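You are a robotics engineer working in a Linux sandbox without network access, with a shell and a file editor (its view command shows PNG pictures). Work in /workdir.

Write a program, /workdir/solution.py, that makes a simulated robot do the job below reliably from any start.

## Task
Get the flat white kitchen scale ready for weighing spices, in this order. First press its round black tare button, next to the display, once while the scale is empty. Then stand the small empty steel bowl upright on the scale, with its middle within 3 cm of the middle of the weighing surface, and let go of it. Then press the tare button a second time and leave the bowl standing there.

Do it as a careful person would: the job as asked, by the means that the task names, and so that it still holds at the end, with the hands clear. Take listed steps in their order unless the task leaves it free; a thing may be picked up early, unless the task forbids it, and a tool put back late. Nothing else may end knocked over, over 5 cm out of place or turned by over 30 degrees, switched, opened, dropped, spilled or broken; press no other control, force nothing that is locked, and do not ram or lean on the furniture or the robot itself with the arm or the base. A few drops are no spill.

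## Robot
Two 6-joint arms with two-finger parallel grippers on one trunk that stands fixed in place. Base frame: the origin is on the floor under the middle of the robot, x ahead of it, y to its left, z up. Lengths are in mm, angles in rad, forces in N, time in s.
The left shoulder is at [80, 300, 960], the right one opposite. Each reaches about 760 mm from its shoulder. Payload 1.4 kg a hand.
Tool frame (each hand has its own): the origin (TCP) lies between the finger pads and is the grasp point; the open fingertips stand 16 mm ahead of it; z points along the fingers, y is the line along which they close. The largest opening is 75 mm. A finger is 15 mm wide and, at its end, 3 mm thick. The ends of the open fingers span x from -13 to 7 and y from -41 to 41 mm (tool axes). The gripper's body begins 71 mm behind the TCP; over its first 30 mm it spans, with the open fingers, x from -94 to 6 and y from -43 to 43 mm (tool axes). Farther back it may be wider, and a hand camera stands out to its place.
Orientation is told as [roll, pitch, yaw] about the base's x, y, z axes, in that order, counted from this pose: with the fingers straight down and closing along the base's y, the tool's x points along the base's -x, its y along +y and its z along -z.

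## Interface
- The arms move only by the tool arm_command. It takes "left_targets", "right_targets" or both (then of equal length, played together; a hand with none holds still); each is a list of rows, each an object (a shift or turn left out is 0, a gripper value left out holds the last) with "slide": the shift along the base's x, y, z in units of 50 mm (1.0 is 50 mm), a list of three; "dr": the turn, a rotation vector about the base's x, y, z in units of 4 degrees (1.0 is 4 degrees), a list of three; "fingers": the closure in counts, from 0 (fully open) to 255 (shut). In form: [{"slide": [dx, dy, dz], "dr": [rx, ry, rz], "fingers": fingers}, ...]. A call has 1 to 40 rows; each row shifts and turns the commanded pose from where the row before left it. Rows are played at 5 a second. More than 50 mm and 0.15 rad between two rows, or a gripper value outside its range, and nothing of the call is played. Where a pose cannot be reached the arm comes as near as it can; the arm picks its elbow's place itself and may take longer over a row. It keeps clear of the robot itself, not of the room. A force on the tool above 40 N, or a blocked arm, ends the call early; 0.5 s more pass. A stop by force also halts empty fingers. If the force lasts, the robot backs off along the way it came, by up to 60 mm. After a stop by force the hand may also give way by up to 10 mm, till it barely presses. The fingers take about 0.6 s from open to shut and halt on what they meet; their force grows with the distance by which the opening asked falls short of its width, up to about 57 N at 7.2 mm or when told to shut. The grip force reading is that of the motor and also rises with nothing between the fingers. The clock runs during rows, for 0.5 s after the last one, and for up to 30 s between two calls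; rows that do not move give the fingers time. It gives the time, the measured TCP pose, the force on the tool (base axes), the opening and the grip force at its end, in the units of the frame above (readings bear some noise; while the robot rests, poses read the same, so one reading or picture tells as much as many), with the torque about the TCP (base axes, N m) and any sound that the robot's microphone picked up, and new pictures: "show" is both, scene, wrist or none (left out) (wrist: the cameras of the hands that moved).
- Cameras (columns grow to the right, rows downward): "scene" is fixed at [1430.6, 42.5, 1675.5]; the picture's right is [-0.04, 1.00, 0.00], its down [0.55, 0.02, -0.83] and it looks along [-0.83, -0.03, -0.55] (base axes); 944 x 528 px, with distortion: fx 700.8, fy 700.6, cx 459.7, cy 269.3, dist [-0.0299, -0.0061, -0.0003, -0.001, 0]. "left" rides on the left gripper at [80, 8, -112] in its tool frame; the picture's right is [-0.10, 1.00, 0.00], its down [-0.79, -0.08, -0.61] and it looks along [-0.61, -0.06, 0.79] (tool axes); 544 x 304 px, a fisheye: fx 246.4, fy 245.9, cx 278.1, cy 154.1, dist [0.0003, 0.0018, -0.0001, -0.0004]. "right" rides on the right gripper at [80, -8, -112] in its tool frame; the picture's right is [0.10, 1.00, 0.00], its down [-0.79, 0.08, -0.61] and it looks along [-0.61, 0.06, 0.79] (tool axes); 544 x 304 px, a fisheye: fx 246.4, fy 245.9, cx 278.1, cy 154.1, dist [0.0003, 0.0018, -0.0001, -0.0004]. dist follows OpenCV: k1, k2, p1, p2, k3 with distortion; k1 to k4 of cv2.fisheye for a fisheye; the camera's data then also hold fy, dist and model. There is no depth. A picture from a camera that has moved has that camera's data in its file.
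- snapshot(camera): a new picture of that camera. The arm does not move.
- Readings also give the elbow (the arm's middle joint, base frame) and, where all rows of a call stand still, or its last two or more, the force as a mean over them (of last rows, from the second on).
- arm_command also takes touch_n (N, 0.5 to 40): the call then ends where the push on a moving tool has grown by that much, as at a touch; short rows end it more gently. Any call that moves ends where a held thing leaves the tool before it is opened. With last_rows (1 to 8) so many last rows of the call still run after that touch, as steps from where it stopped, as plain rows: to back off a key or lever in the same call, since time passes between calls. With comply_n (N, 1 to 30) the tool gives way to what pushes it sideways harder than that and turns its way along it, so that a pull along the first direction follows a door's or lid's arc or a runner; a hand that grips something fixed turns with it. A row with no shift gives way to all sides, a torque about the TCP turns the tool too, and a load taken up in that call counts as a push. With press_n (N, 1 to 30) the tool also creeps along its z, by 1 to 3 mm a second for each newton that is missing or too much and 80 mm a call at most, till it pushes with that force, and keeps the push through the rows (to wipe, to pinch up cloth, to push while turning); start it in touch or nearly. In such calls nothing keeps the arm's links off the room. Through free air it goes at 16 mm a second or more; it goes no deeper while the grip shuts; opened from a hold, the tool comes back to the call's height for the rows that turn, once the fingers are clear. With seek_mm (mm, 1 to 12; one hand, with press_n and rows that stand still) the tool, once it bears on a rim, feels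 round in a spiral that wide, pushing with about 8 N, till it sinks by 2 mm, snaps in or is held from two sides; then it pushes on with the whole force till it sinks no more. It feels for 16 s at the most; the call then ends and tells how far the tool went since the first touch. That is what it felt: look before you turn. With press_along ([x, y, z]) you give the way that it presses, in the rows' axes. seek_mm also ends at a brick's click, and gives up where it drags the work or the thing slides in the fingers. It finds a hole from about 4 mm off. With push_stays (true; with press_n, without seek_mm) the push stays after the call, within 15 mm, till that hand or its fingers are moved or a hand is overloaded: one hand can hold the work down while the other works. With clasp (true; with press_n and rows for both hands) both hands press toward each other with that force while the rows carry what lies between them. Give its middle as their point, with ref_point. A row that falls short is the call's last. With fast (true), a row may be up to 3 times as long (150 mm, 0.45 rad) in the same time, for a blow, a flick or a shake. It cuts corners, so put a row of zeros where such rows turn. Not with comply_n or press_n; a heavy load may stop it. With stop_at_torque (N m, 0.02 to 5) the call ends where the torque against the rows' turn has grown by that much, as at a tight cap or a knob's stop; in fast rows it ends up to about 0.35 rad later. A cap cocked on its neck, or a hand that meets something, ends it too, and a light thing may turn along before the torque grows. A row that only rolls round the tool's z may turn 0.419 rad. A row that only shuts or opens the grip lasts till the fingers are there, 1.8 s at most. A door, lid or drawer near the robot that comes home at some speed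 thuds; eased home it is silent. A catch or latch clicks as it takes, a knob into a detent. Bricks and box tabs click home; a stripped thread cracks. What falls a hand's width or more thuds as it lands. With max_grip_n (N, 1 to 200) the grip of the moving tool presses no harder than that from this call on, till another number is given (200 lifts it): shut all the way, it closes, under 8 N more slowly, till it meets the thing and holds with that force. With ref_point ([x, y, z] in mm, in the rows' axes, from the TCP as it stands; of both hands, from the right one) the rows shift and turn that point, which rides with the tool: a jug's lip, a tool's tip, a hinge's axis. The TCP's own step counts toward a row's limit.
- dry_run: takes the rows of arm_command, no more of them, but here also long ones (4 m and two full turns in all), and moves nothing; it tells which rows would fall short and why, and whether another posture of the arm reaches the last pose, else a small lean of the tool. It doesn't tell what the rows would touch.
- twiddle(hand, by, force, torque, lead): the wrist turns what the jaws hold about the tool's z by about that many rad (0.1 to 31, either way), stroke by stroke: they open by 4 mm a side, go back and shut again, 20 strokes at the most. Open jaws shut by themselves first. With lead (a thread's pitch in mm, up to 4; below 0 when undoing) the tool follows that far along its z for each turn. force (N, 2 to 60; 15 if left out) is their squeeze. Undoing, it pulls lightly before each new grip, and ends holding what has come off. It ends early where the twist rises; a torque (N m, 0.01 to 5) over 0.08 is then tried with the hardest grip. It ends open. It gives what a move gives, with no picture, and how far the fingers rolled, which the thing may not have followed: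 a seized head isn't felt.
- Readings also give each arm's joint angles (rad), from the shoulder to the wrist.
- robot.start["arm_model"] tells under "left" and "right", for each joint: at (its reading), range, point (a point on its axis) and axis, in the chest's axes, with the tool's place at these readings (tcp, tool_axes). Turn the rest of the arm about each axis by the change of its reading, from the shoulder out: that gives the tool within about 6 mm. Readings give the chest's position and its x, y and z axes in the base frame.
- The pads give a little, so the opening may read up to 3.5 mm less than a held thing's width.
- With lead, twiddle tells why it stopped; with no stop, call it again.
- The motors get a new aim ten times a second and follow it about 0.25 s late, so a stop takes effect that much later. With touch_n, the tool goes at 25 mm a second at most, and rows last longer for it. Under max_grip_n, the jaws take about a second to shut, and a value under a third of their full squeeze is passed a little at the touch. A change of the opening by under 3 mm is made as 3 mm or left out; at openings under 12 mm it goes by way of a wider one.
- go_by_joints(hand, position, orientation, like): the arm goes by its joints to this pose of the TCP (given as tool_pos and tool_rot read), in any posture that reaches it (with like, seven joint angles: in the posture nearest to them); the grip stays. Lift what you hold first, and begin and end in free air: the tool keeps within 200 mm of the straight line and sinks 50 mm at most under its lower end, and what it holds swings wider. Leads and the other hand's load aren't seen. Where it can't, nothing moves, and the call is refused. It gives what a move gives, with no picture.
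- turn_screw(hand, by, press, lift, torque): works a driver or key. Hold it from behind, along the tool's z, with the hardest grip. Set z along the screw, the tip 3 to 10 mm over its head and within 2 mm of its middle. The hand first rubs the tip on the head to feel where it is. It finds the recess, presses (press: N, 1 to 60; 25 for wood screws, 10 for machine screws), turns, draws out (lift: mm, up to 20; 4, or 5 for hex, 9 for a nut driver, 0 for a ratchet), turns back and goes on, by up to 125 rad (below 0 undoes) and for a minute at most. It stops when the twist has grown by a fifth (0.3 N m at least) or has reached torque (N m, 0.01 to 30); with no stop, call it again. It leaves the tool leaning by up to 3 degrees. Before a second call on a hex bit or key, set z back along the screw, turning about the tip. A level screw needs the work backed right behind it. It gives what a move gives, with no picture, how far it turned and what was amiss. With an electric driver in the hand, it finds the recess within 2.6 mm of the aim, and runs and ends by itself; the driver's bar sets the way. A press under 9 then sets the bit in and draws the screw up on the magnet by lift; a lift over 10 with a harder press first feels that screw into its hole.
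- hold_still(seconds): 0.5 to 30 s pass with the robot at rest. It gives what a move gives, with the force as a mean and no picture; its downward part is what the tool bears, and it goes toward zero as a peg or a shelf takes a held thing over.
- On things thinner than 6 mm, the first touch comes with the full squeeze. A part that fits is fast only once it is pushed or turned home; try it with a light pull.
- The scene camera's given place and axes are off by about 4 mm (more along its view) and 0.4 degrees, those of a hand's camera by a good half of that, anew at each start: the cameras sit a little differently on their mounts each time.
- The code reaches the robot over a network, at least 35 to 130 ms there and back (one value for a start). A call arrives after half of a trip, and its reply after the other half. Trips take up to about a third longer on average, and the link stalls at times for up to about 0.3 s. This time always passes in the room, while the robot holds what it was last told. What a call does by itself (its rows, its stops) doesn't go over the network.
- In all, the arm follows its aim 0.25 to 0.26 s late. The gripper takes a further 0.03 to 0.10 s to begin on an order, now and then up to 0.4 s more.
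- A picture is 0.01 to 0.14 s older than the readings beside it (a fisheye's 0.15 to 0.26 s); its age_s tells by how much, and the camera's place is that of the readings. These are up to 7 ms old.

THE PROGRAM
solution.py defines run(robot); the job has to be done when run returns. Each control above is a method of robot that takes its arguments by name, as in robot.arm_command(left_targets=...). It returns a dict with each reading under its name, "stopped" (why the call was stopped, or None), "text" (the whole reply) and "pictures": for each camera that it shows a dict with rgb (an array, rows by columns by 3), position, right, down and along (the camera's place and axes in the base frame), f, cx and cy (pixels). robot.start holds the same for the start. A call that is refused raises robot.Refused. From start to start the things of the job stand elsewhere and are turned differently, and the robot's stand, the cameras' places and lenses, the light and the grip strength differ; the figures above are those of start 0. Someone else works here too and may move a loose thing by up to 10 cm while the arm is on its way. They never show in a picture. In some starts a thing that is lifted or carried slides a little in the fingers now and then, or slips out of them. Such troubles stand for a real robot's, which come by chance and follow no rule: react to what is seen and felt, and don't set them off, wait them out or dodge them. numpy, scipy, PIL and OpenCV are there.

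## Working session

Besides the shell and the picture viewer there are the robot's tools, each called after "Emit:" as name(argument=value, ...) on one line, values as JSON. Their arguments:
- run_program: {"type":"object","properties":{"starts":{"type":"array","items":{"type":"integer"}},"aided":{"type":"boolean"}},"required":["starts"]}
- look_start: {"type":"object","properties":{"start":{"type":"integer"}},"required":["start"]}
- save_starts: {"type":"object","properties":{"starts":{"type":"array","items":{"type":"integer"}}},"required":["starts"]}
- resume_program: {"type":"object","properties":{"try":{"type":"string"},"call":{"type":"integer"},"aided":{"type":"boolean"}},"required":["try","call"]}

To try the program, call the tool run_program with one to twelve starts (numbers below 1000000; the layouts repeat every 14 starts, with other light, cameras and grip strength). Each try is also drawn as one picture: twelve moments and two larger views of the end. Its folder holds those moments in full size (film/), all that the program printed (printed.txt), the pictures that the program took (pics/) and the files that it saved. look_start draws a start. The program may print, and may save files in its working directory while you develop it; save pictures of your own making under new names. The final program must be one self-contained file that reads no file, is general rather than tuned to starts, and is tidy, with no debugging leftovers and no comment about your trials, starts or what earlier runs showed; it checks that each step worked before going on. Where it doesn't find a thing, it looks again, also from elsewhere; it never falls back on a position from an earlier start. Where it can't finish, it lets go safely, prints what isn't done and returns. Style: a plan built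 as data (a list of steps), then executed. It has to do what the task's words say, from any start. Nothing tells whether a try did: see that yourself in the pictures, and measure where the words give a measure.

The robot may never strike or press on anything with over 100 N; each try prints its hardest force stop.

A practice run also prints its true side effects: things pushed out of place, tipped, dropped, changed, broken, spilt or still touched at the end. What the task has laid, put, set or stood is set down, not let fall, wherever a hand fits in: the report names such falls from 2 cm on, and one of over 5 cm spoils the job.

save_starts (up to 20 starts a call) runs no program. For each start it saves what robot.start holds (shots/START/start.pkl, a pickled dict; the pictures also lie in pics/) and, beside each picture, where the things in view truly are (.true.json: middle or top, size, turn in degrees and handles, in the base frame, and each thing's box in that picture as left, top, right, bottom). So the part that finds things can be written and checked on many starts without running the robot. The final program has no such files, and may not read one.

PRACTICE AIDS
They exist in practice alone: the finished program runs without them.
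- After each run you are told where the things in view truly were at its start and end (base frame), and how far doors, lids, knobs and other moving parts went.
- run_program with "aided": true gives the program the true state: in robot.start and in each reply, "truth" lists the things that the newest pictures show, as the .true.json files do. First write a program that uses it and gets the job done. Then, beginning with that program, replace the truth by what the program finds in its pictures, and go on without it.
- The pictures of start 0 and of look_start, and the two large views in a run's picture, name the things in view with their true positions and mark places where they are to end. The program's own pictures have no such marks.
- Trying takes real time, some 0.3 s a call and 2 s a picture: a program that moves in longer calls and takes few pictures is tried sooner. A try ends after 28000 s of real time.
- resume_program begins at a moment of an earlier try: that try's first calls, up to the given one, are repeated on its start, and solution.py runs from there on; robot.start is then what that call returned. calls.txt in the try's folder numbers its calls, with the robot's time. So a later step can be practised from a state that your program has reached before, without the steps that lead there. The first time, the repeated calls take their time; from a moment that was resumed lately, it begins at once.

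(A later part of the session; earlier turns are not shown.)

View /workdir/my/m0.png

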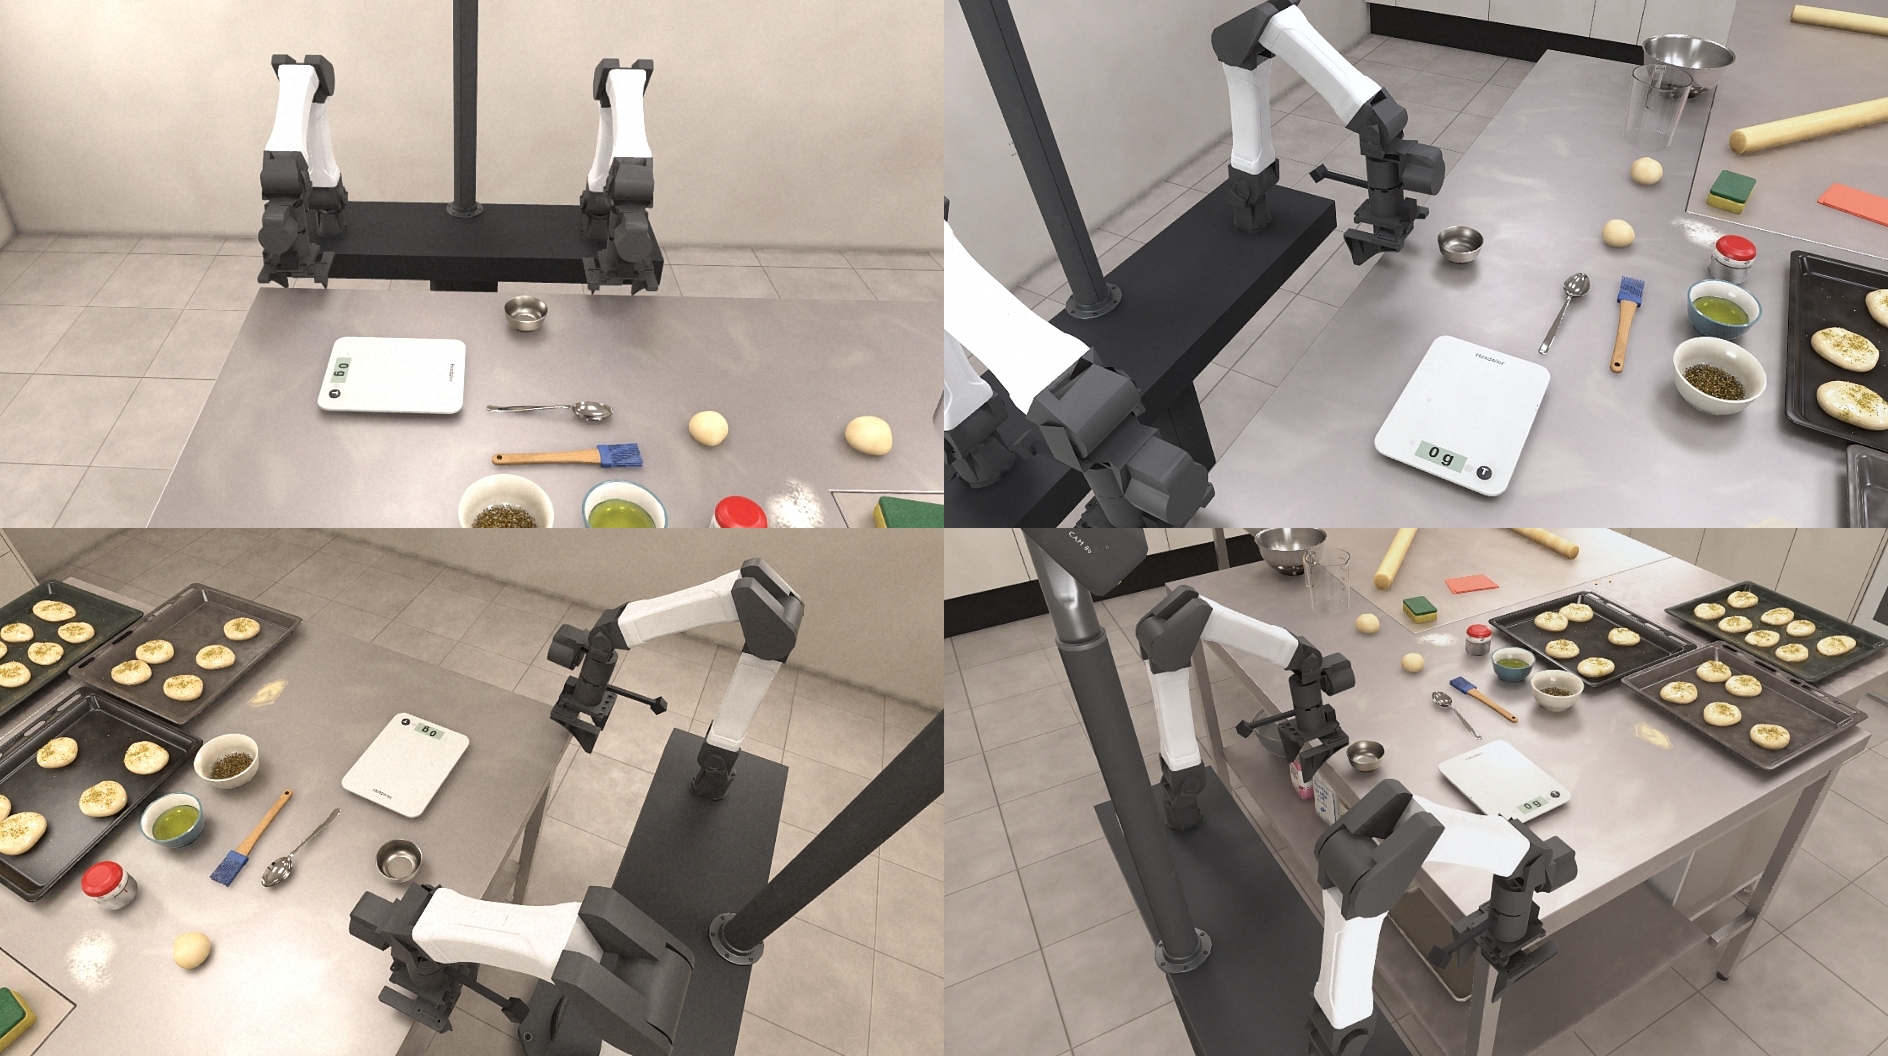

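View /workdir/my/m1.png

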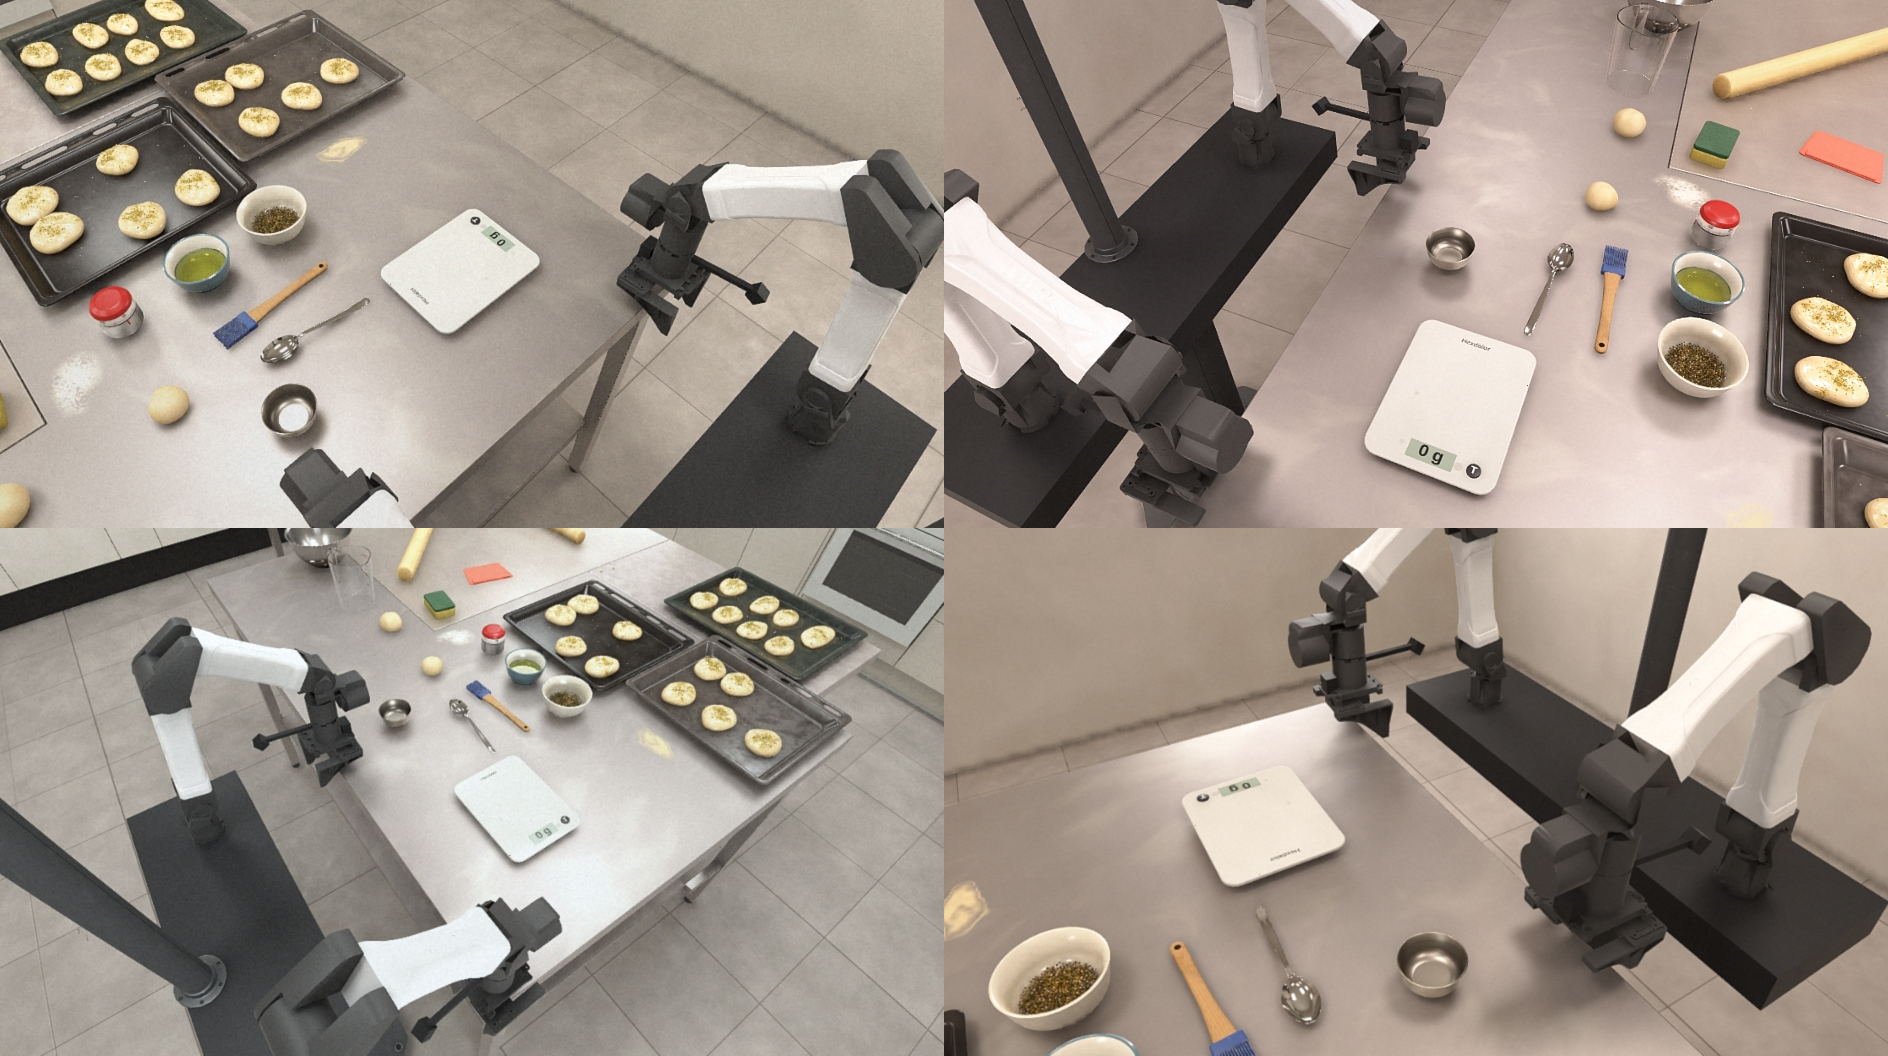

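View /workdir/my/m2.png

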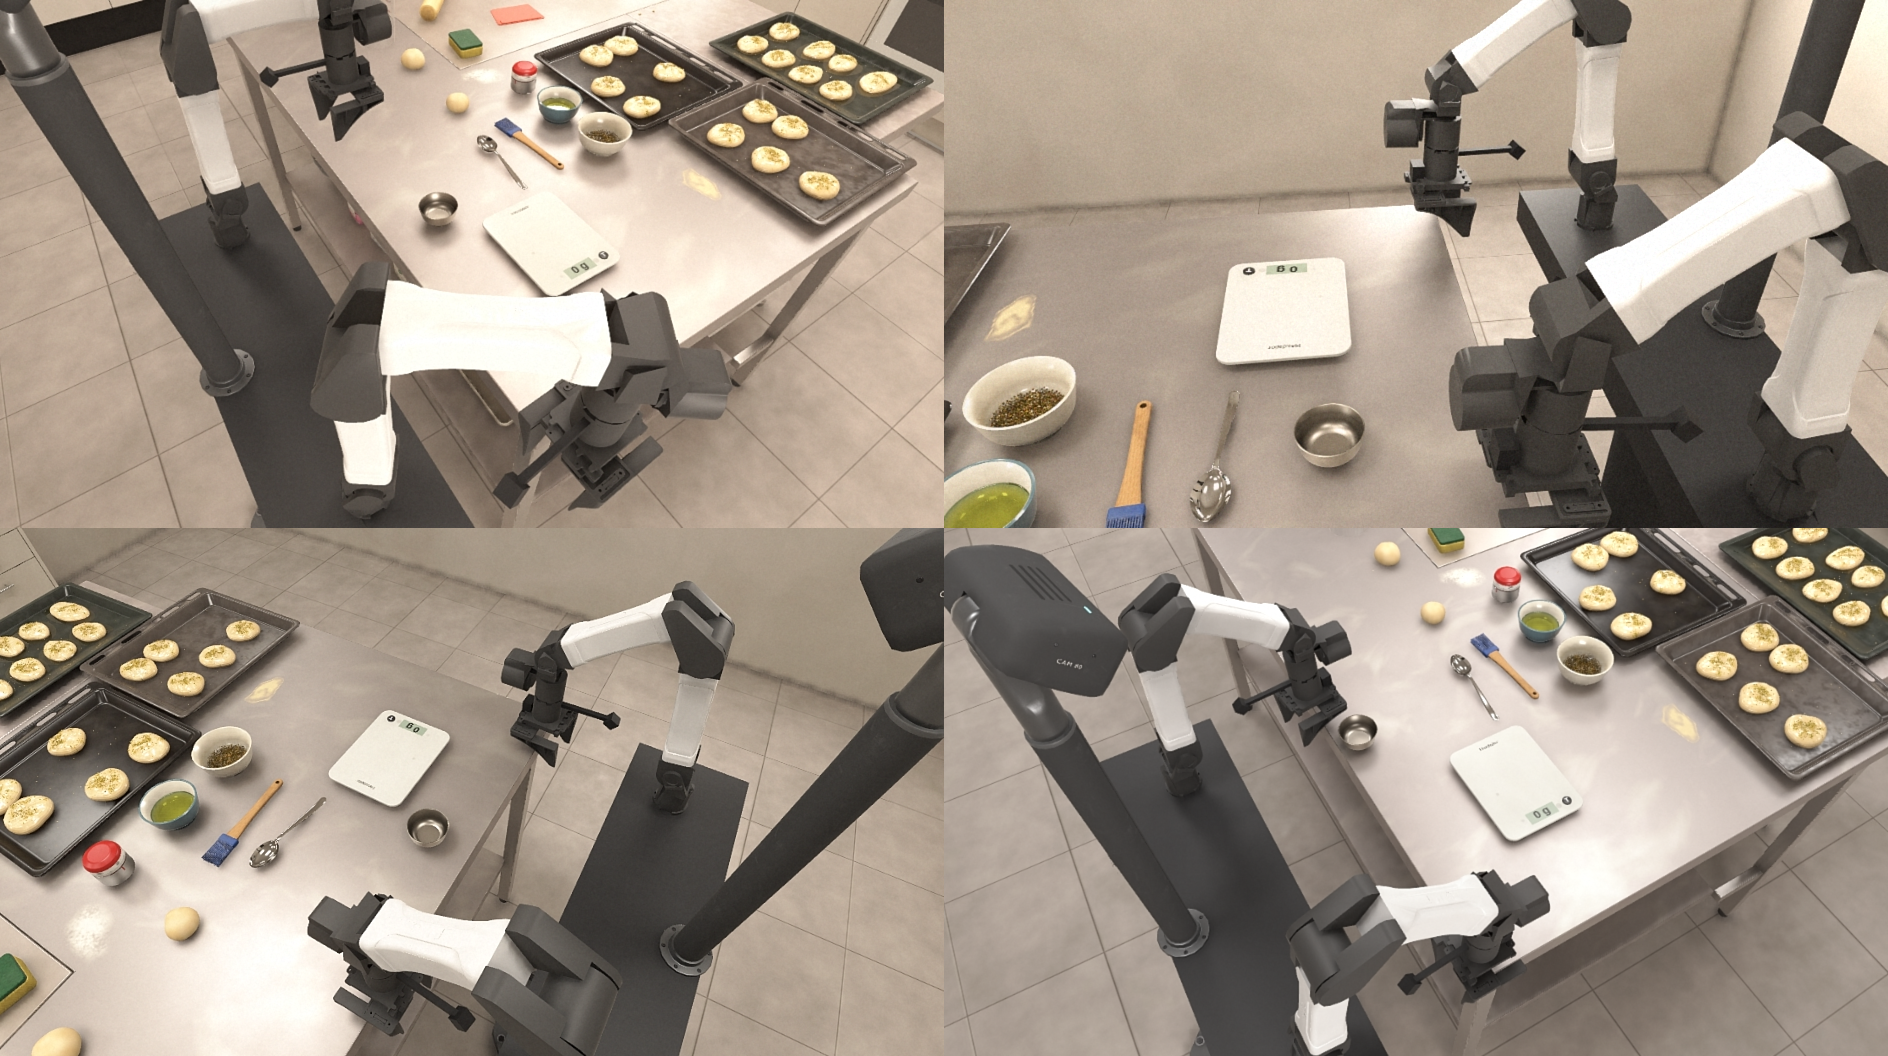

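```bash
cd /workdir; python3 -c "
import cv2,numpy as np
def c(s,x,y,w,h,k):
    i=cv2.imread(f'shots/{s}/pics/000_scene.png')[y:y+h,x:x+w]
    return cv2.resize(i,None,fx=k,fy=k,interpolation=cv2.INTER_CUBIC)
a=c(9,425,80,170,170,3); b=c(1,350,110,170,170,3); d=c(8,290,0,170,170,3)
e=c(9,335,385,102,102,5); f=c(7,438,385,102,102,5); g=c(5,455,410,102,102,5)
cv2.imwrite('my/z.png',np.vstack([np.hstack([a,b,d]),np.hstack([e,f,g])]))
"
```

```text
(no output)
```

View /workdir/my/z.png

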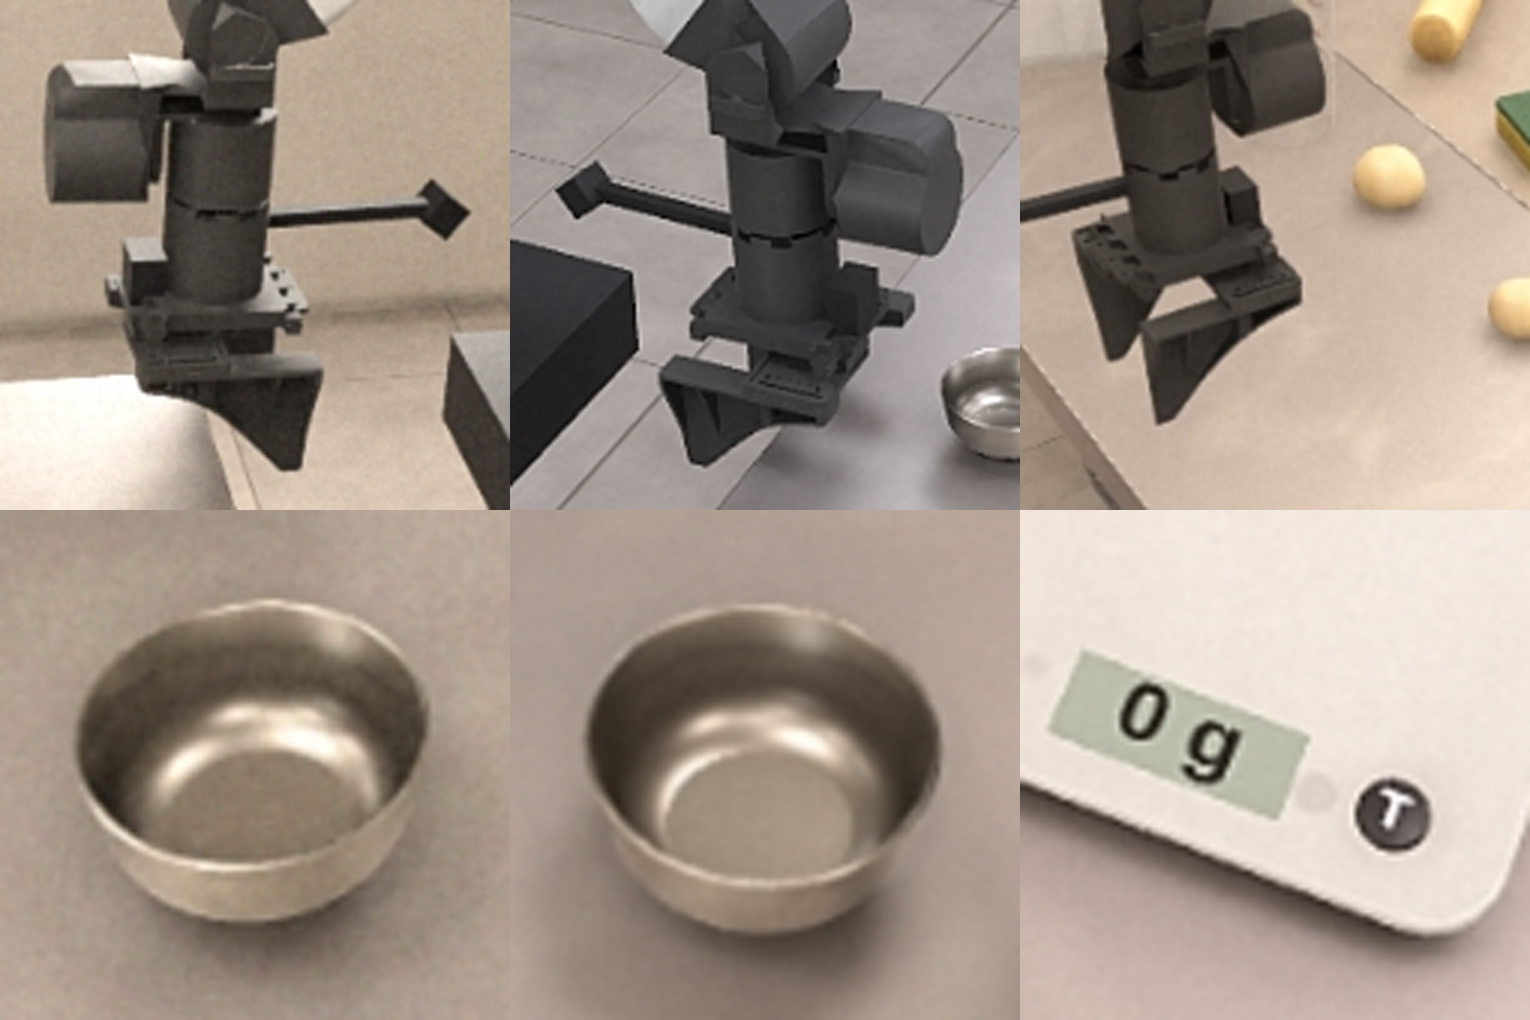

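```bash
cd /workdir; cat > kin.py <<'E'
import numpy as np, pickle
from scipy.spatial.transform import Rotation as Rot
from scipy.optimize import least_squares
st=pickle.load(open('shots/0/start.pkl','rb'))
def fk(hand,q):
    m=st['arm_model'][hand]
    R=np.eye(3);t=np.zeros(3)
    for i in range(7):
        a=np.array(m['axis'][i],float)
        if not a.any(): continue
        a/=np.linalg.norm(a)
        Ri=Rot.from_rotvec(a*(q[i]-m['at'][i])).as_matrix();p=np.array(m['point'][i])
        t=t+R@(p-Ri@p);R=R@Ri
    return R@np.array(m['tcp'])+t+[0,0,960], R@np.array(m['tool_axes']).T
def ori(az,tilt,roll=0):
    D=np.diag([-1.,1,-1])
    return Rot.from_euler('z',az).as_matrix()@Rot.from_euler('y',-tilt).as_matrix()@D@Rot.from_euler('z',roll).as_matrix()
def ik(hand,p,R):
    m=st['arm_model'][hand];idx=[0,1,3,4,5,6]
    lo=np.array(m['range'])[idx,0];hi=np.array(m['range'])[idx,1]
    def f(x):
        q=np.zeros(7);q[idx]=x
        pp,RR=fk(hand,q)
        return np.r_[pp-p,200*Rot.from_matrix(RR@R.T).as_rotvec()]
    r=least_squares(f,np.array(m['at'])[idx],bounds=(lo,hi))
    return r.x,np.linalg.norm(r.fun)
if __name__=='__main__':
    d=np.radians
    print('button')
    for y in(-176,-126,-76):
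        az=np.arctan2(y+300,655-60)
        for roll in (0,90,-90):
            for tilt in (20,25,30,35,40,45,50):
                R=ori(az,d(tilt),d(roll));p=np.array([655,y,921])-16*R[:,2]
                q,e=ik('right',p,R)
                if e<1: print(y,roll,tilt,q.round(2),'cam',(p+R@[80,-8,-112]).round());
                if e<1 and q[2]>.6: break
    print('place')
    for y in(-72,-22,28):
        for al in (0,15,30):
          for tilt in (30,35,40,45,50,55):
            az=np.arctan2(y-300,600-60)+d(al)
            R=ori(az,d(tilt));p=np.array([600,y,945])+36*R[:,1]
            q,e=ik('left',p,R)
            if e<1: print(y,al,tilt,q.round(2),'cam',(p+R@[80,8,-112]).round());
            if e<1 and q[2]>.5: break
E
python3 kin.py
```

```text
button
-176 0 35 [ 0.21  1.13  0.34  1.06  1.57 -0.  ] cam [ 521. -212.  980.]
-176 0 40 [ 0.21  0.89  0.84  0.71  1.57 -0.  ] cam [ 516. -213.  968.]
-176 90 30 [0.12 0.92 0.79 0.9  1.53 1.5 ] cam [ 569. -112. 1028.]
-176 -90 30 [ 0.29  0.92  0.79  0.9   1.61 -1.5 ] cam [ 615. -266. 1036.]
-126 0 40 [ 0.28  0.98  0.67  0.79  1.57 -0.  ] cam [ 519. -174.  968.]
-126 90 30 [0.2  1.03 0.6  0.99 1.53 1.5 ] cam [ 564.  -69. 1028.]
-126 -90 30 [ 0.37  1.03  0.6   0.99  1.61 -1.5 ] cam [ 623. -219. 1036.]
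-76 0 45 [ 0.36  0.95  0.79  0.62  1.57 -0.  ] cam [ 520. -135.  955.]
-76 90 35 [0.28 0.98 0.73 0.82 1.52 1.5 ] cam [ 552.  -29. 1021.]
-76 -90 35 [ 0.44  0.98  0.73  0.82  1.62 -1.5 ] cam [ 621. -174. 1030.]
place
-72 0 50 [ 0.54  1.09  0.52  0.66  1.52 -0.04] cam [512.  42. 956.]
-72 15 50 [0.59 1.02 0.65 0.62 1.76 0.16] cam [485.  15. 956.]
-72 30 50 [0.64 1.08 0.51 0.75 1.99 0.38] cam [467. -17. 956.]
-22 0 45 [ 0.47  1.    0.63  0.72  1.52 -0.05] cam [506.  85. 968.]
-22 15 45 [0.51 0.95 0.73 0.69 1.74 0.17] cam [481.  57. 968.]
-22 30 45 [0.56 0.98 0.66 0.79 1.95 0.41] cam [465.  24. 968.]
28 0 40 [ 0.4   0.97  0.65  0.82  1.53 -0.05] cam [501. 127. 979.]
28 15 40 [0.44 0.91 0.76 0.79 1.72 0.18] cam [478.  98. 979.]
28 30 40 [0.48 0.93 0.71 0.87 1.9  0.43] cam [464.  64. 979.]
```

```bash
cd /workdir; cat > explib.py <<'E'
import numpy as np, pickle, cv2
from scipy.spatial.transform import Rotation as Rot
D=np.diag([-1.,1,-1]); rad=np.radians
def ori(az,tilt,roll=0,lean=0):
    return Rot.from_euler('z',az).as_matrix()@Rot.from_euler('x',lean).as_matrix()@Rot.from_euler('y',-tilt).as_matrix()@D@Rot.from_euler('z',roll).as_matrix()
class X:
    def __init__(s,robot):
        s.r=robot; s.last=robot.start; s.log=[('start',robot.start)]
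    def pose(s,h):
        return np.array(s.last[h+'_tool_pos'],float), Rot.from_euler('xyz',s.last[h+'_tool_rot']).as_matrix()@D
    def cmd(s,tag,h,rows,**k):
        r=s.r.arm_command(**{h+'_targets':rows},**k); s.last=r; s.log.append((tag,r))
        snd=[l for l in r['text'].split('\n') if not l.startswith(('left_','right_','chest','clock'))]
        print(tag,'t',r['clock'],r[h+'_tool_pos'],r[h+'_tool_rot'],'F',r[h+'_contact_force'],'gap',r[h+'_finger_gap'],r[h+'_finger_force'],'|',r['stopped'],'|',[x[:300] for x in snd if not x.startswith('truth')])
        return r
    def rows(s,dp,dr=np.zeros(3),step=30,fingers=None):
        n=int(max(1,np.ceil(np.linalg.norm(dp)/step),np.ceil(np.linalg.norm(dr)/.1)))
        row={'slide':list(map(float,np.array(dp)/n/50)),'dr':list(map(float,np.array(dr)/n/rad(4)))}
        if fingers is not None: row['fingers']=fingers
        return [dict(row) for _ in range(n)]
    def go(s,tag,h,p,R=None,step=30,fingers=None,**k):
        p0,R0=s.pose(h)
        dr=np.zeros(3) if R is None else Rot.from_matrix(R@R0.T).as_rotvec()
        print('   want',np.round(p,1))
        return s.cmd(tag,h,s.rows(p-p0,dr,step,fingers),**k)
    def by(s,tag,h,dp,step=30,fingers=None,**k):
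        return s.cmd(tag,h,s.rows(np.array(dp,float),step=step,fingers=fingers),**k)
    def snap(s,tag,cam):
        r=s.r.snapshot(camera=cam); s.log.append((tag,r)); return r
    def save(s):
        pickle.dump(s.log,open('log.pkl','wb'))
def truth(r,name):
    t=r['truth']
    if isinstance(t,dict): t=t.get('things',t)
    for th in t:
        if th['name']==name: return th
E
cat > e1.py <<'E'
def run(robot):
    x=X(robot)
    try:
        print(type(robot.start['truth']), str(robot.start['truth'])[:300])
        b=np.array(truth(robot.start,'kitchen scale tare button')['handles'][0])
        w=np.array(truth(robot.start,'small steel bowl')['centre'])
        x.by('upR','right',[0,0,170],fingers=255)
        x.by('upL','left',[0,0,170])
        az=np.arctan2(b[1]+300,b[0]-60)
        R=ori(az,rad(38),rad(90))
        x.go('hov','right',b+[-60,-15,110],R,show='both')
        x.go('hov2','right',b+[0,0,50]-16*R[:,2],R,show='both')
        x.go('hov3','right',b+[0,0,20]-16*R[:,2],R,show='both')
        for i in range(8):
            x.by('dn','right',[0,0,-4],show='wrist' if i%2 else 'none')
            if x.last['right_contact_force'][2]>20: break
        x.by('up','right',[0,0,60],show='both')
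        x.go('away','right',np.array([400,-300,1080]),ori(0,rad(20)))
        az=np.arctan2(w[1]-300,w[0]-60)
        R=ori(az,rad(47))
        g=w+[0,0,14]+36*R[:,1]
        x.go('bh','left',g+[0,0,120],R,show='both')
        x.go('bh2','left',g+[0,0,60],R,show='both')
        print(x.last['text'])
    finally:
        x.save()
E
cat explib.py e1.py > solution.py
```

```text
(no output)
```

Emit:
run_program(starts=[0], aided=true)

```text
start 0: the program ran to its end; ended at 25 s after 17 calls; force stops 0; side effects: none; picture: runs/002_start0/film.png
truly, at the start (base frame, mm): kitchen scale tare button middle [655.0, -176.0, 919.0], slid to -0.0 (shut 0.0, open 2.0); small steel bowl middle [450.0, 122.0, 918.0], turned -20.0 degrees; kitchen scale pan top [600.0, -72.0, 918.0], turned 0.0 degrees; kitchen scale middle [600.0, -90.0, 909.0], turned 0.0 degrees; spoon middle [665.0, 150.0, 909.0], turned 86.0 degrees; small dough ball middle [698.0, 379.0, 914.0]
truly, at the end (base frame, mm): kitchen scale tare button middle [655.0, -176.0, 919.0], slid to -0.0 (shut 0.0, open 2.0); small steel bowl middle [450.0, 122.0, 918.0], turned -20.0 degrees; kitchen scale pan top [600.0, -72.0, 918.0], turned 0.0 degrees; spoon middle [665.0, 150.0, 909.0], turned 86.0 degrees; kitchen scale middle [600.0, -90.0, 909.0], turned 0.0 degrees; pastry brush middle [755.0, 170.0, 906.0], turned 94.0 degrees; small dough ball middle [698.0, 379.0, 914.0]; blue oil dish middle [880.0, 225.0, 924.0], turned 0.0 degrees; herb bowl middle [885.0, 80.0, 926.0], turned 0.0 degrees
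truly, parts that move: kitchen scale tare button slides from 0 (shut) to 2 (open) mm: -0 at the start, -0 to -0 on the way, -0 at the end
176.8, 947.1] [0.683, -0.002, -1.365] F [1.6, -0.8, 2.0] gap 0.0 42.1 | None | ["right joints allow a turn about the tool's z of: [0.524, -3.665]"]
dn t 12.7 [649.9, -176.9, 944.8] [0.686, -0.002, -1.364] F [0.5, -0.3, 2.6] gap 0.0 42.2 | None | ["right joints allow a turn about the tool's z of: [0.524, -3.665]"]
dn t 13.4 [650.3, -177.0, 942.1] [0.687, -0.002, -1.365] F [-0.7, -0.3, 2.8] gap 0.0 42.1 | None | ["right joints allow a turn about the tool's z of: [0.524, -3.665]"]
dn t 14.2 [650.8, -177.0, 937.6] [0.686, -0.002, -1.365] F [0.3, -0.6, 1.7] gap 0.0 41.9 | None | ["right joints allow a turn about the tool's z of: [0.524, -3.665]"]
dn t 15.0 [650.1, -176.8, 932.3] [0.684, -0.002, -1.365] F [-2.2, -0.1, 1.0] gap 0.0 42.6 | None | ["right joints allow a turn about the tool's z of: [0.524, -3.665]"]
dn t 15.9 [650.6, -176.3, 929.2] [0.686, -0.002, -1.365] F [-7.2, -0.8, 1.2] gap 0.0 42.1 | None | ["right joints allow a turn about the tool's z of: [0.524, -3.665]"]
up t 16.9 [649.3, -176.7, 970.6] [0.658, 0.0, -1.365] F [-1.5, 0.0, -2.8] gap 0.0 42.1 | None | ["right joints allow a turn about the tool's z of: [0.524, -1.047]"]
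   want [ 400 -300 1080]
away t 20.6 [404.7, -296.9, 1089.9] [0.024, -0.363, -0.005] F [5.1, 0.3, 3.3] gap 0.0 41.7 | None | ["right joints allow a turn about the tool's z of: [2.094, -2.094]"]
   want [ 464.9  154.8 1052. ]
bh t 23.3 [466.3, 155.6, 1056.9] [0.0, -0.824, -0.416] F [2.5, 0.2, 2.9] gap 75.1 0.1 | None | ["left joints allow a turn about the tool's z of: [1.92, -2.094]"]
   want [464.9 154.8 992. ]
bh2 t 24.5 [466.3, 152.7, 993.8] [-0.002, -0.825, -0.429] F [0.4, 0.0, 2.0] gap 75.1 0.0 | None | ["left joints allow a turn about the tool's z of: [1.92, -2.094]"]
clock: 24.5
left_tool_pos: [466.3, 152.7, 993.8]
left_tool_rot: [-0.002, -0.825, -0.429]
left_contact_force: [0.4, 0.0, 2.0]
left_torque: [0.01, 0.08, 0.03]
left_finger_gap: 75.1
left_finger_force: 0.0
left_joint angles: [0.325, 0.061, 0.0, 1.887, 0.372, 1.492, -0.072]
left_elbow: [94.3, 287.9, 1224.1]
right_tool_pos: [404.6, -297.1, 1089.8]
right_tool_rot: [0.024, -0.363, -0.005]
right_contact_force: [4.2, 0.3, 2.5]
right_torque: [0.02, -0.02, 0.03]
right_finger_gap: 0.0
right_finger_force: 42.2
right_joint angles: [-0.003, 0.208, 0.0, 1.143, 1.428, 1.548, 0.002]
right_elbow: [134.0, -300.0, 1218.1]
left joints allow a turn about the tool's z of: [1.92, -2.094]
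chest position: [0.1, 0.2, 960.1]
chest axes: [[1.0, 0.0, 0.0], [0.0, 1.0, 0.0], [0.0, 0.0, 1.0]]
```

```bash
cd /workdir; ls runs/002_start0 runs/002_start0/*/; cut -c1-170 runs/002_start0/printed.txt | head -22; cat runs/002_start0/calls.txt | cut -c1-200 | head -5
```

```text
runs/002_start0:
calls.txt
film
film.png
log.pkl
pics
printed.txt
solution.py

runs/002_start0/film/:
00_0s.png
01_7s.png
02_7s.png
03_8s.png
04_9s.png
05_15s.png
06_15s.png
07_17s.png
08_23s.png
09_24s.png
10_24s.png
11_25s.png

runs/002_start0/pics/:
000_left.json
000_left.png
000_right.json
000_right.png
000_scene.json
000_scene.png
003_right.json
003_right.png
003_scene.json
003_scene.png
004_right.json
004_right.png
004_scene.json
004_scene.png
005_right.json
005_right.png
005_scene.json
005_scene.png
007_right.json
007_right.png
009_right.json
009_right.png
011_right.json
011_right.png
014_right.json
014_right.png
015_right.json
015_right.png
015_scene.json
015_scene.png
017_left.json
017_left.png
017_scene.json
017_scene.png
018_left.json
018_left.png
018_scene.json
018_scene.png
<class 'list'> [{'name': 'kitchen scale tare button', 'centre': [655.0, -176.0, 919.0], 'handles': [[655.0, -176.0, 921.0]], 'moves': 'slides', 'axis': [0.0, 0.0, -1.0], 
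upR t 1.8 [304.4, -300.1, 1033.3] [0.0, -0.004, 0.002] F [-1.2, -1.1, -0.5] gap 0.0 41.9 | None | ['right hand out of reach, approached as far as the arm can: row 6 (row 
upL t 3.6 [304.0, 300.4, 1032.9] [0.007, -0.003, -0.011] F [-2.2, -0.3, -1.1] gap 75.1 0.1 | None | ['left hand out of reach, approached as far as the arm can: row 6 (row
   want [ 595. -191. 1031.]
hov t 7.2 [591.8, -194.0, 1032.5] [0.656, 0.002, -1.365] F [-7.8, -0.7, -3.9] gap 0.0 41.7 | None | ["right joints allow a turn about the tool's z of: [0.524, -3.665]"]
   want [ 645.4 -178.   983.6]
hov2 t 8.4 [644.7, -177.4, 982.2] [0.656, 0.002, -1.36] F [-11.7, -1.7, -3.8] gap 0.0 42.0 | None | ["right joints allow a turn about the tool's z of: [0.524, -0.873]"]
   want [ 645.4 -178.   953.6]
hov3 t 9.4 [650.4, -176.5, 958.7] [0.686, -0.002, -1.365] F [7.4, 0.4, 2.5] gap 0.0 42.1 | None | ["right joints allow a turn about the tool's z of: [0.524, -3.665]"]
dn t 10.3 [650.6, -176.7, 955.4] [0.686, -0.002, -1.365] F [5.8, 1.3, 3.1] gap 0.0 42.0 | None | ["right joints allow a turn about the tool's z of: [0.524, -3.665]"]
dn t 11.1 [650.5, -176.7, 952.8] [0.686, -0.002, -1.365] F [1.2, -0.3, 2.5] gap 0.0 42.0 | None | ["right joints allow a turn about the tool's z of: [0.524, -3.665]"]
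dn t 11.9 [649.3, -176.8, 947.1] [0.683, -0.002, -1.365] F [1.6, -0.8, 2.0] gap 0.0 42.1 | None | ["right joints allow a turn about the tool's z of: [0.524, -3.665]"]
dn t 12.7 [649.9, -176.9, 944.8] [0.686, -0.002, -1.364] F [0.5, -0.3, 2.6] gap 0.0 42.2 | None | ["right joints allow a turn about the tool's z of: [0.524, -3.665]"]
dn t 13.4 [650.3, -177.0, 942.1] [0.687, -0.002, -1.365] F [-0.7, -0.3, 2.8] gap 0.0 42.1 | None | ["right joints allow a turn about the tool's z of: [0.524, -3.665]"]
dn t 14.2 [650.8, -177.0, 937.6] [0.686, -0.002, -1.365] F [0.3, -0.6, 1.7] gap 0.0 41.9 | None | ["right joints allow a turn about the tool's z of: [0.524, -3.665]"]
dn t 15.0 [650.1, -176.8, 932.3] [0.684, -0.002, -1.365] F [-2.2, -0.1, 1.0] gap 0.0 42.6 | None | ["right joints allow a turn about the tool's z of: [0.524, -3.665]"]
dn t 15.9 [650.6, -176.3, 929.2] [0.686, -0.002, -1.365] F [-7.2, -0.8, 1.2] gap 0.0 42.1 | None | ["right joints allow a turn about the tool's z of: [0.524, -3.665]"]
up t 16.9 [649.3, -176.7, 970.6] [0.658, 0.0, -1.365] F [-1.5, 0.0, -2.8] gap 0.0 42.1 | None | ["right joints allow a turn about the tool's z of: [0.524, -1.047]"]
   want [ 400 -300 1080]
away t 20.6 [404.7, -296.9, 1089.9] [0.024, -0.363, -0.005] F [5.1, 0.3, 3.3] gap 0.0 41.7 | None | ["right joints allow a turn about the tool's z of: [2.094, -2.094]"]
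   want [ 464.9  154.8 1052. ]
bh t 23.3 [466.3, 155.6, 1056.9] [0.0, -0.824, -0.416] F [2.5, 0.2, 2.9] gap 75.1 0.1 | None | ["left joints allow a turn about the tool's z of: [1.92, -2.094]"]
1 1.8 s arm_command
2 3.6 s arm_command
3 7.2 s arm_command
4 8.4 s arm_command
5 9.4 s arm_command
```

View /workdir/runs/002_start0/film.png

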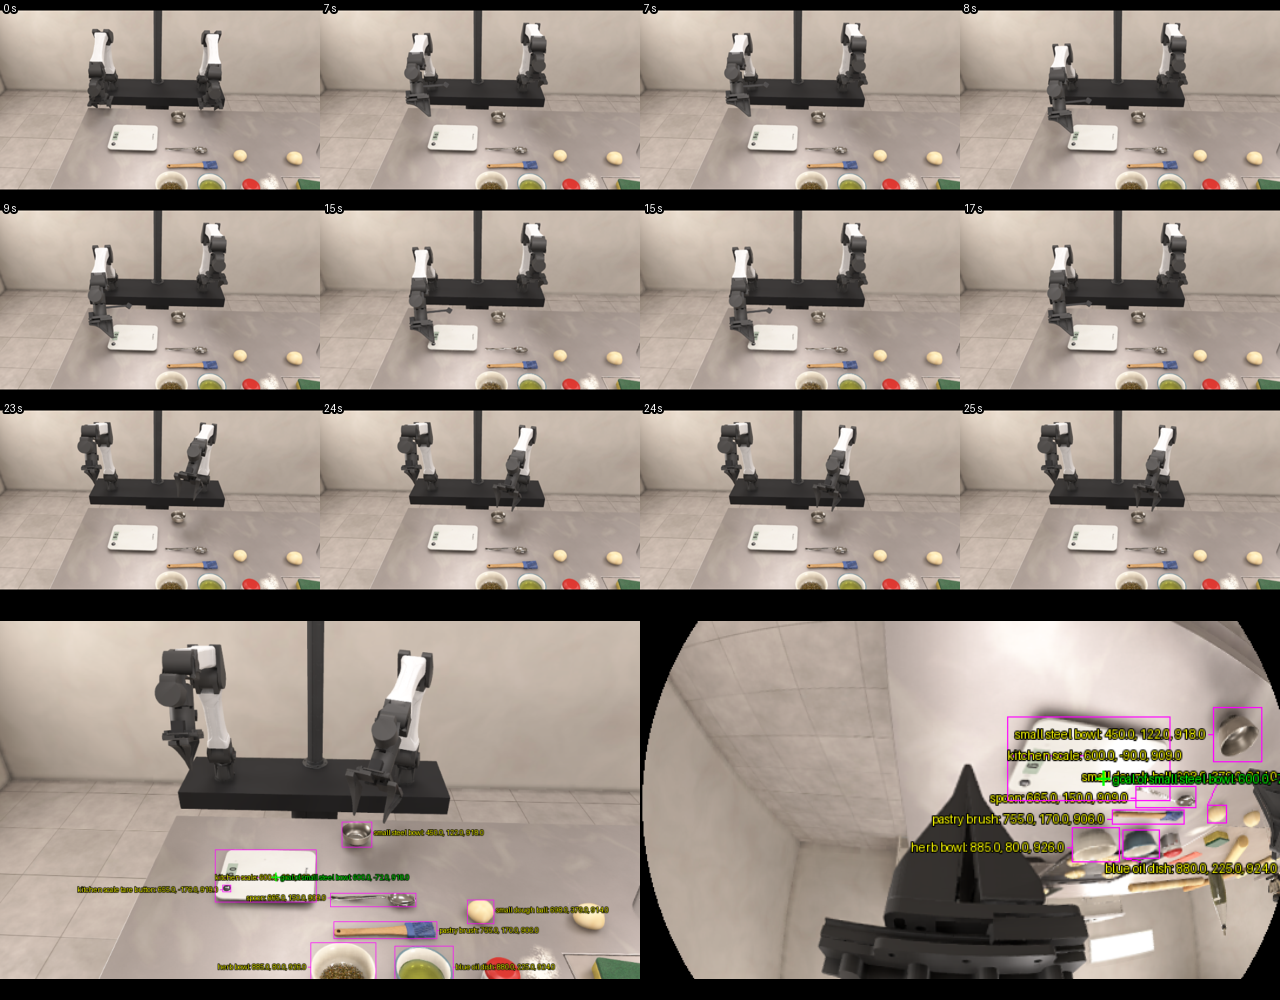

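```bash
cd /workdir; cat > mont.py <<'E'
import cv2,numpy as np,sys
def mont(ims,cols,out):
    h=max(i.shape[0] for i in ims);w=max(i.shape[1] for i in ims)
    rows=(len(ims)+cols-1)//cols
    M=np.zeros((rows*h,cols*w,3),np.uint8)
    for k,i in enumerate(ims):
        if i.ndim==2:i=cv2.cvtColor(i,cv2.COLOR_GRAY2BGR)
        M[k//cols*h:k//cols*h+i.shape[0],k%cols*w:k%cols*w+i.shape[1]]=i
    cv2.imwrite(out,M)
if __name__=='__main__':
    d=sys.argv[1];cols=int(sys.argv[2])
    ims=[]
    for n in sys.argv[3:]:
        i=cv2.imread(f'{d}/pics/{n}.png');cv2.putText(i,n,(5,15),0,.5,(0,255,255),1);ims.append(i)
    mont(ims,cols,'my/v.png')
E
python3 mont.py runs/002_start0 3 003_right 004_right 005_right 014_right 017_left 018_left; grep upR runs/002_start0/printed.txt
```

```text
upR t 1.8 [304.4, -300.1, 1033.3] [0.0, -0.004, 0.002] F [-1.2, -1.1, -0.5] gap 0.0 41.9 | None | ['right hand out of reach, approached as far as the arm can: row 6 (row 6: joint 4 at its end (1 is at the shoulder); short by 21.0 mm and 0.0 rad)', "right joints allow a turn about the tool's z of: [2.094, -2.094]"]
```

View /workdir/my/v.png

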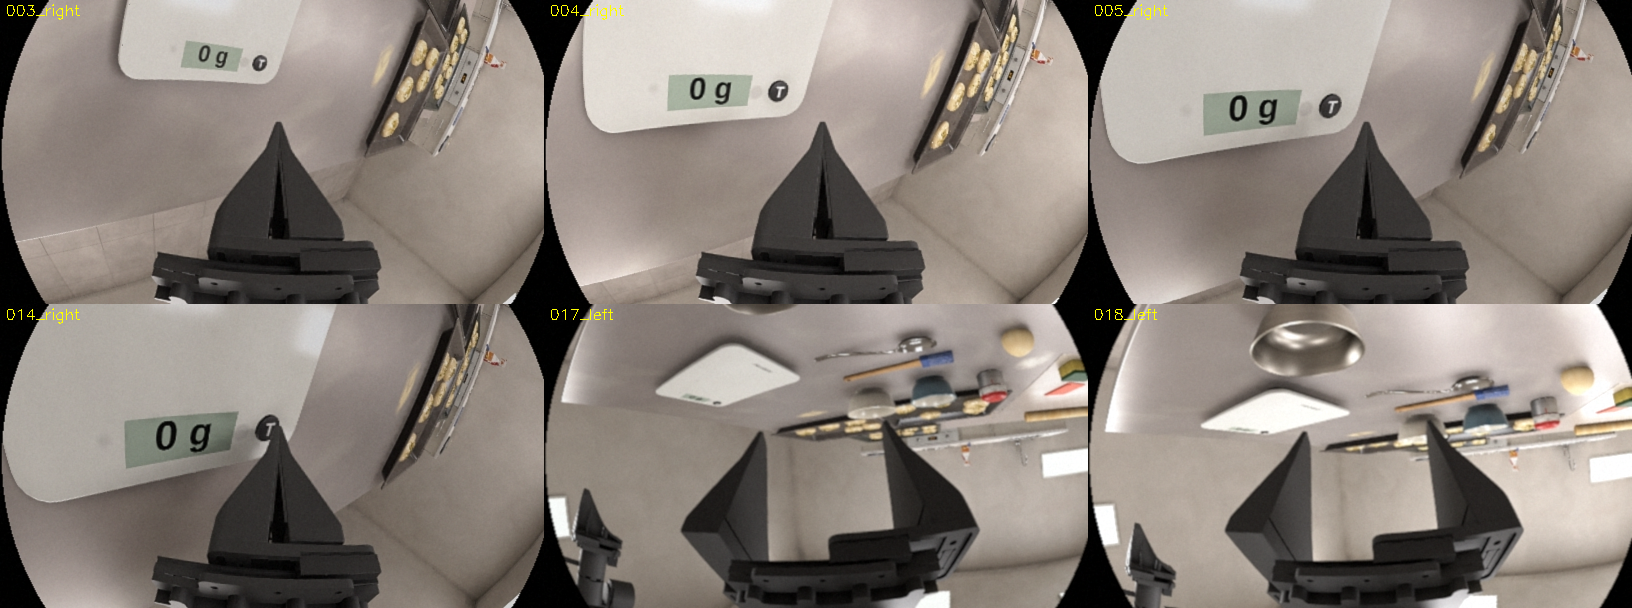

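```bash
cd /workdir; cat > cam0.py <<'E'
import numpy as np, cv2
class Cam:
    def __init__(s,p):
        s.rgb=np.asarray(p['rgb']); s.pos=np.array(p['position'],float)
        u,_,vt=np.linalg.svd(np.array([p['right'],p['down'],p['along']],float)); s.R=u@vt
        s.f=np.array([p['f'],p.get('fy',p['f'])]); s.c=np.array([p['cx'],p['cy']]); s.k=np.array(p.get('dist',np.zeros(5)),float); s.fish=p.get('model')=='fisheye'
    def project(s,P):
        q=(np.asarray(P,float)-s.pos)@s.R.T
        k=s.k
        if s.fish:
            r=np.hypot(q[...,0],q[...,1])+1e-9; t=np.arctan2(r,q[...,2]); t2=t*t
            xy=q[...,:2]*(t*(1+t2*(k[0]+t2*(k[1]+t2*(k[2]+t2*k[3]))))/r)[...,None]
        else:
            x=q[...,0]/q[...,2];y=q[...,1]/q[...,2];r2=x*x+y*y;g=1+r2*(k[0]+r2*(k[1]+r2*k[4]))
            xy=np.stack([x*g+2*k[2]*x*y+k[3]*(r2+2*x*x),y*g+k[2]*(r2+2*y*y)+2*k[3]*x*y],-1)
        return xy*s.f+s.c
    def rect(s,x0,x1,y0,y1,z,res):
        X,Y=np.meshgrid(np.arange(x0,x1,res),np.arange(y0,y1,res),indexing='ij')
        uv=s.project(np.stack([X,Y,np.full_like(X,z)],-1)).astype(np.float32)
        return cv2.remap(s.rgb,uv[...,0],uv[...,1],cv2.INTER_CUBIC)
E
python3 -c "
from cam0 import *; from mont import mont; import pickle,json
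ims=[]
for s in (5,1,7,13):
    st=pickle.load(open(f'shots/{s}/start.pkl','rb')); t=json.load(open(f'shots/{s}/pics/000_scene.true.json'))
    c=[th for th in t['things'] if th['name']=='kitchen scale'][0]['centre']
    ims.append(Cam(st['pictures']['scene']).rect(c[0]-105.,c[0]+105,c[1]-130,c[1]+130,918,.5)[...,::-1])
log=pickle.load(open('runs/002_start0/log.pkl','rb'))
for tag,r in log:
    if tag in('hov','hov2'): ims.append(Cam(r['pictures']['right']).rect(495.,705,-220,40,918,.5)[...,::-1])
mont(ims,3,'my/v.png')
"
```

```text
(no output)
```

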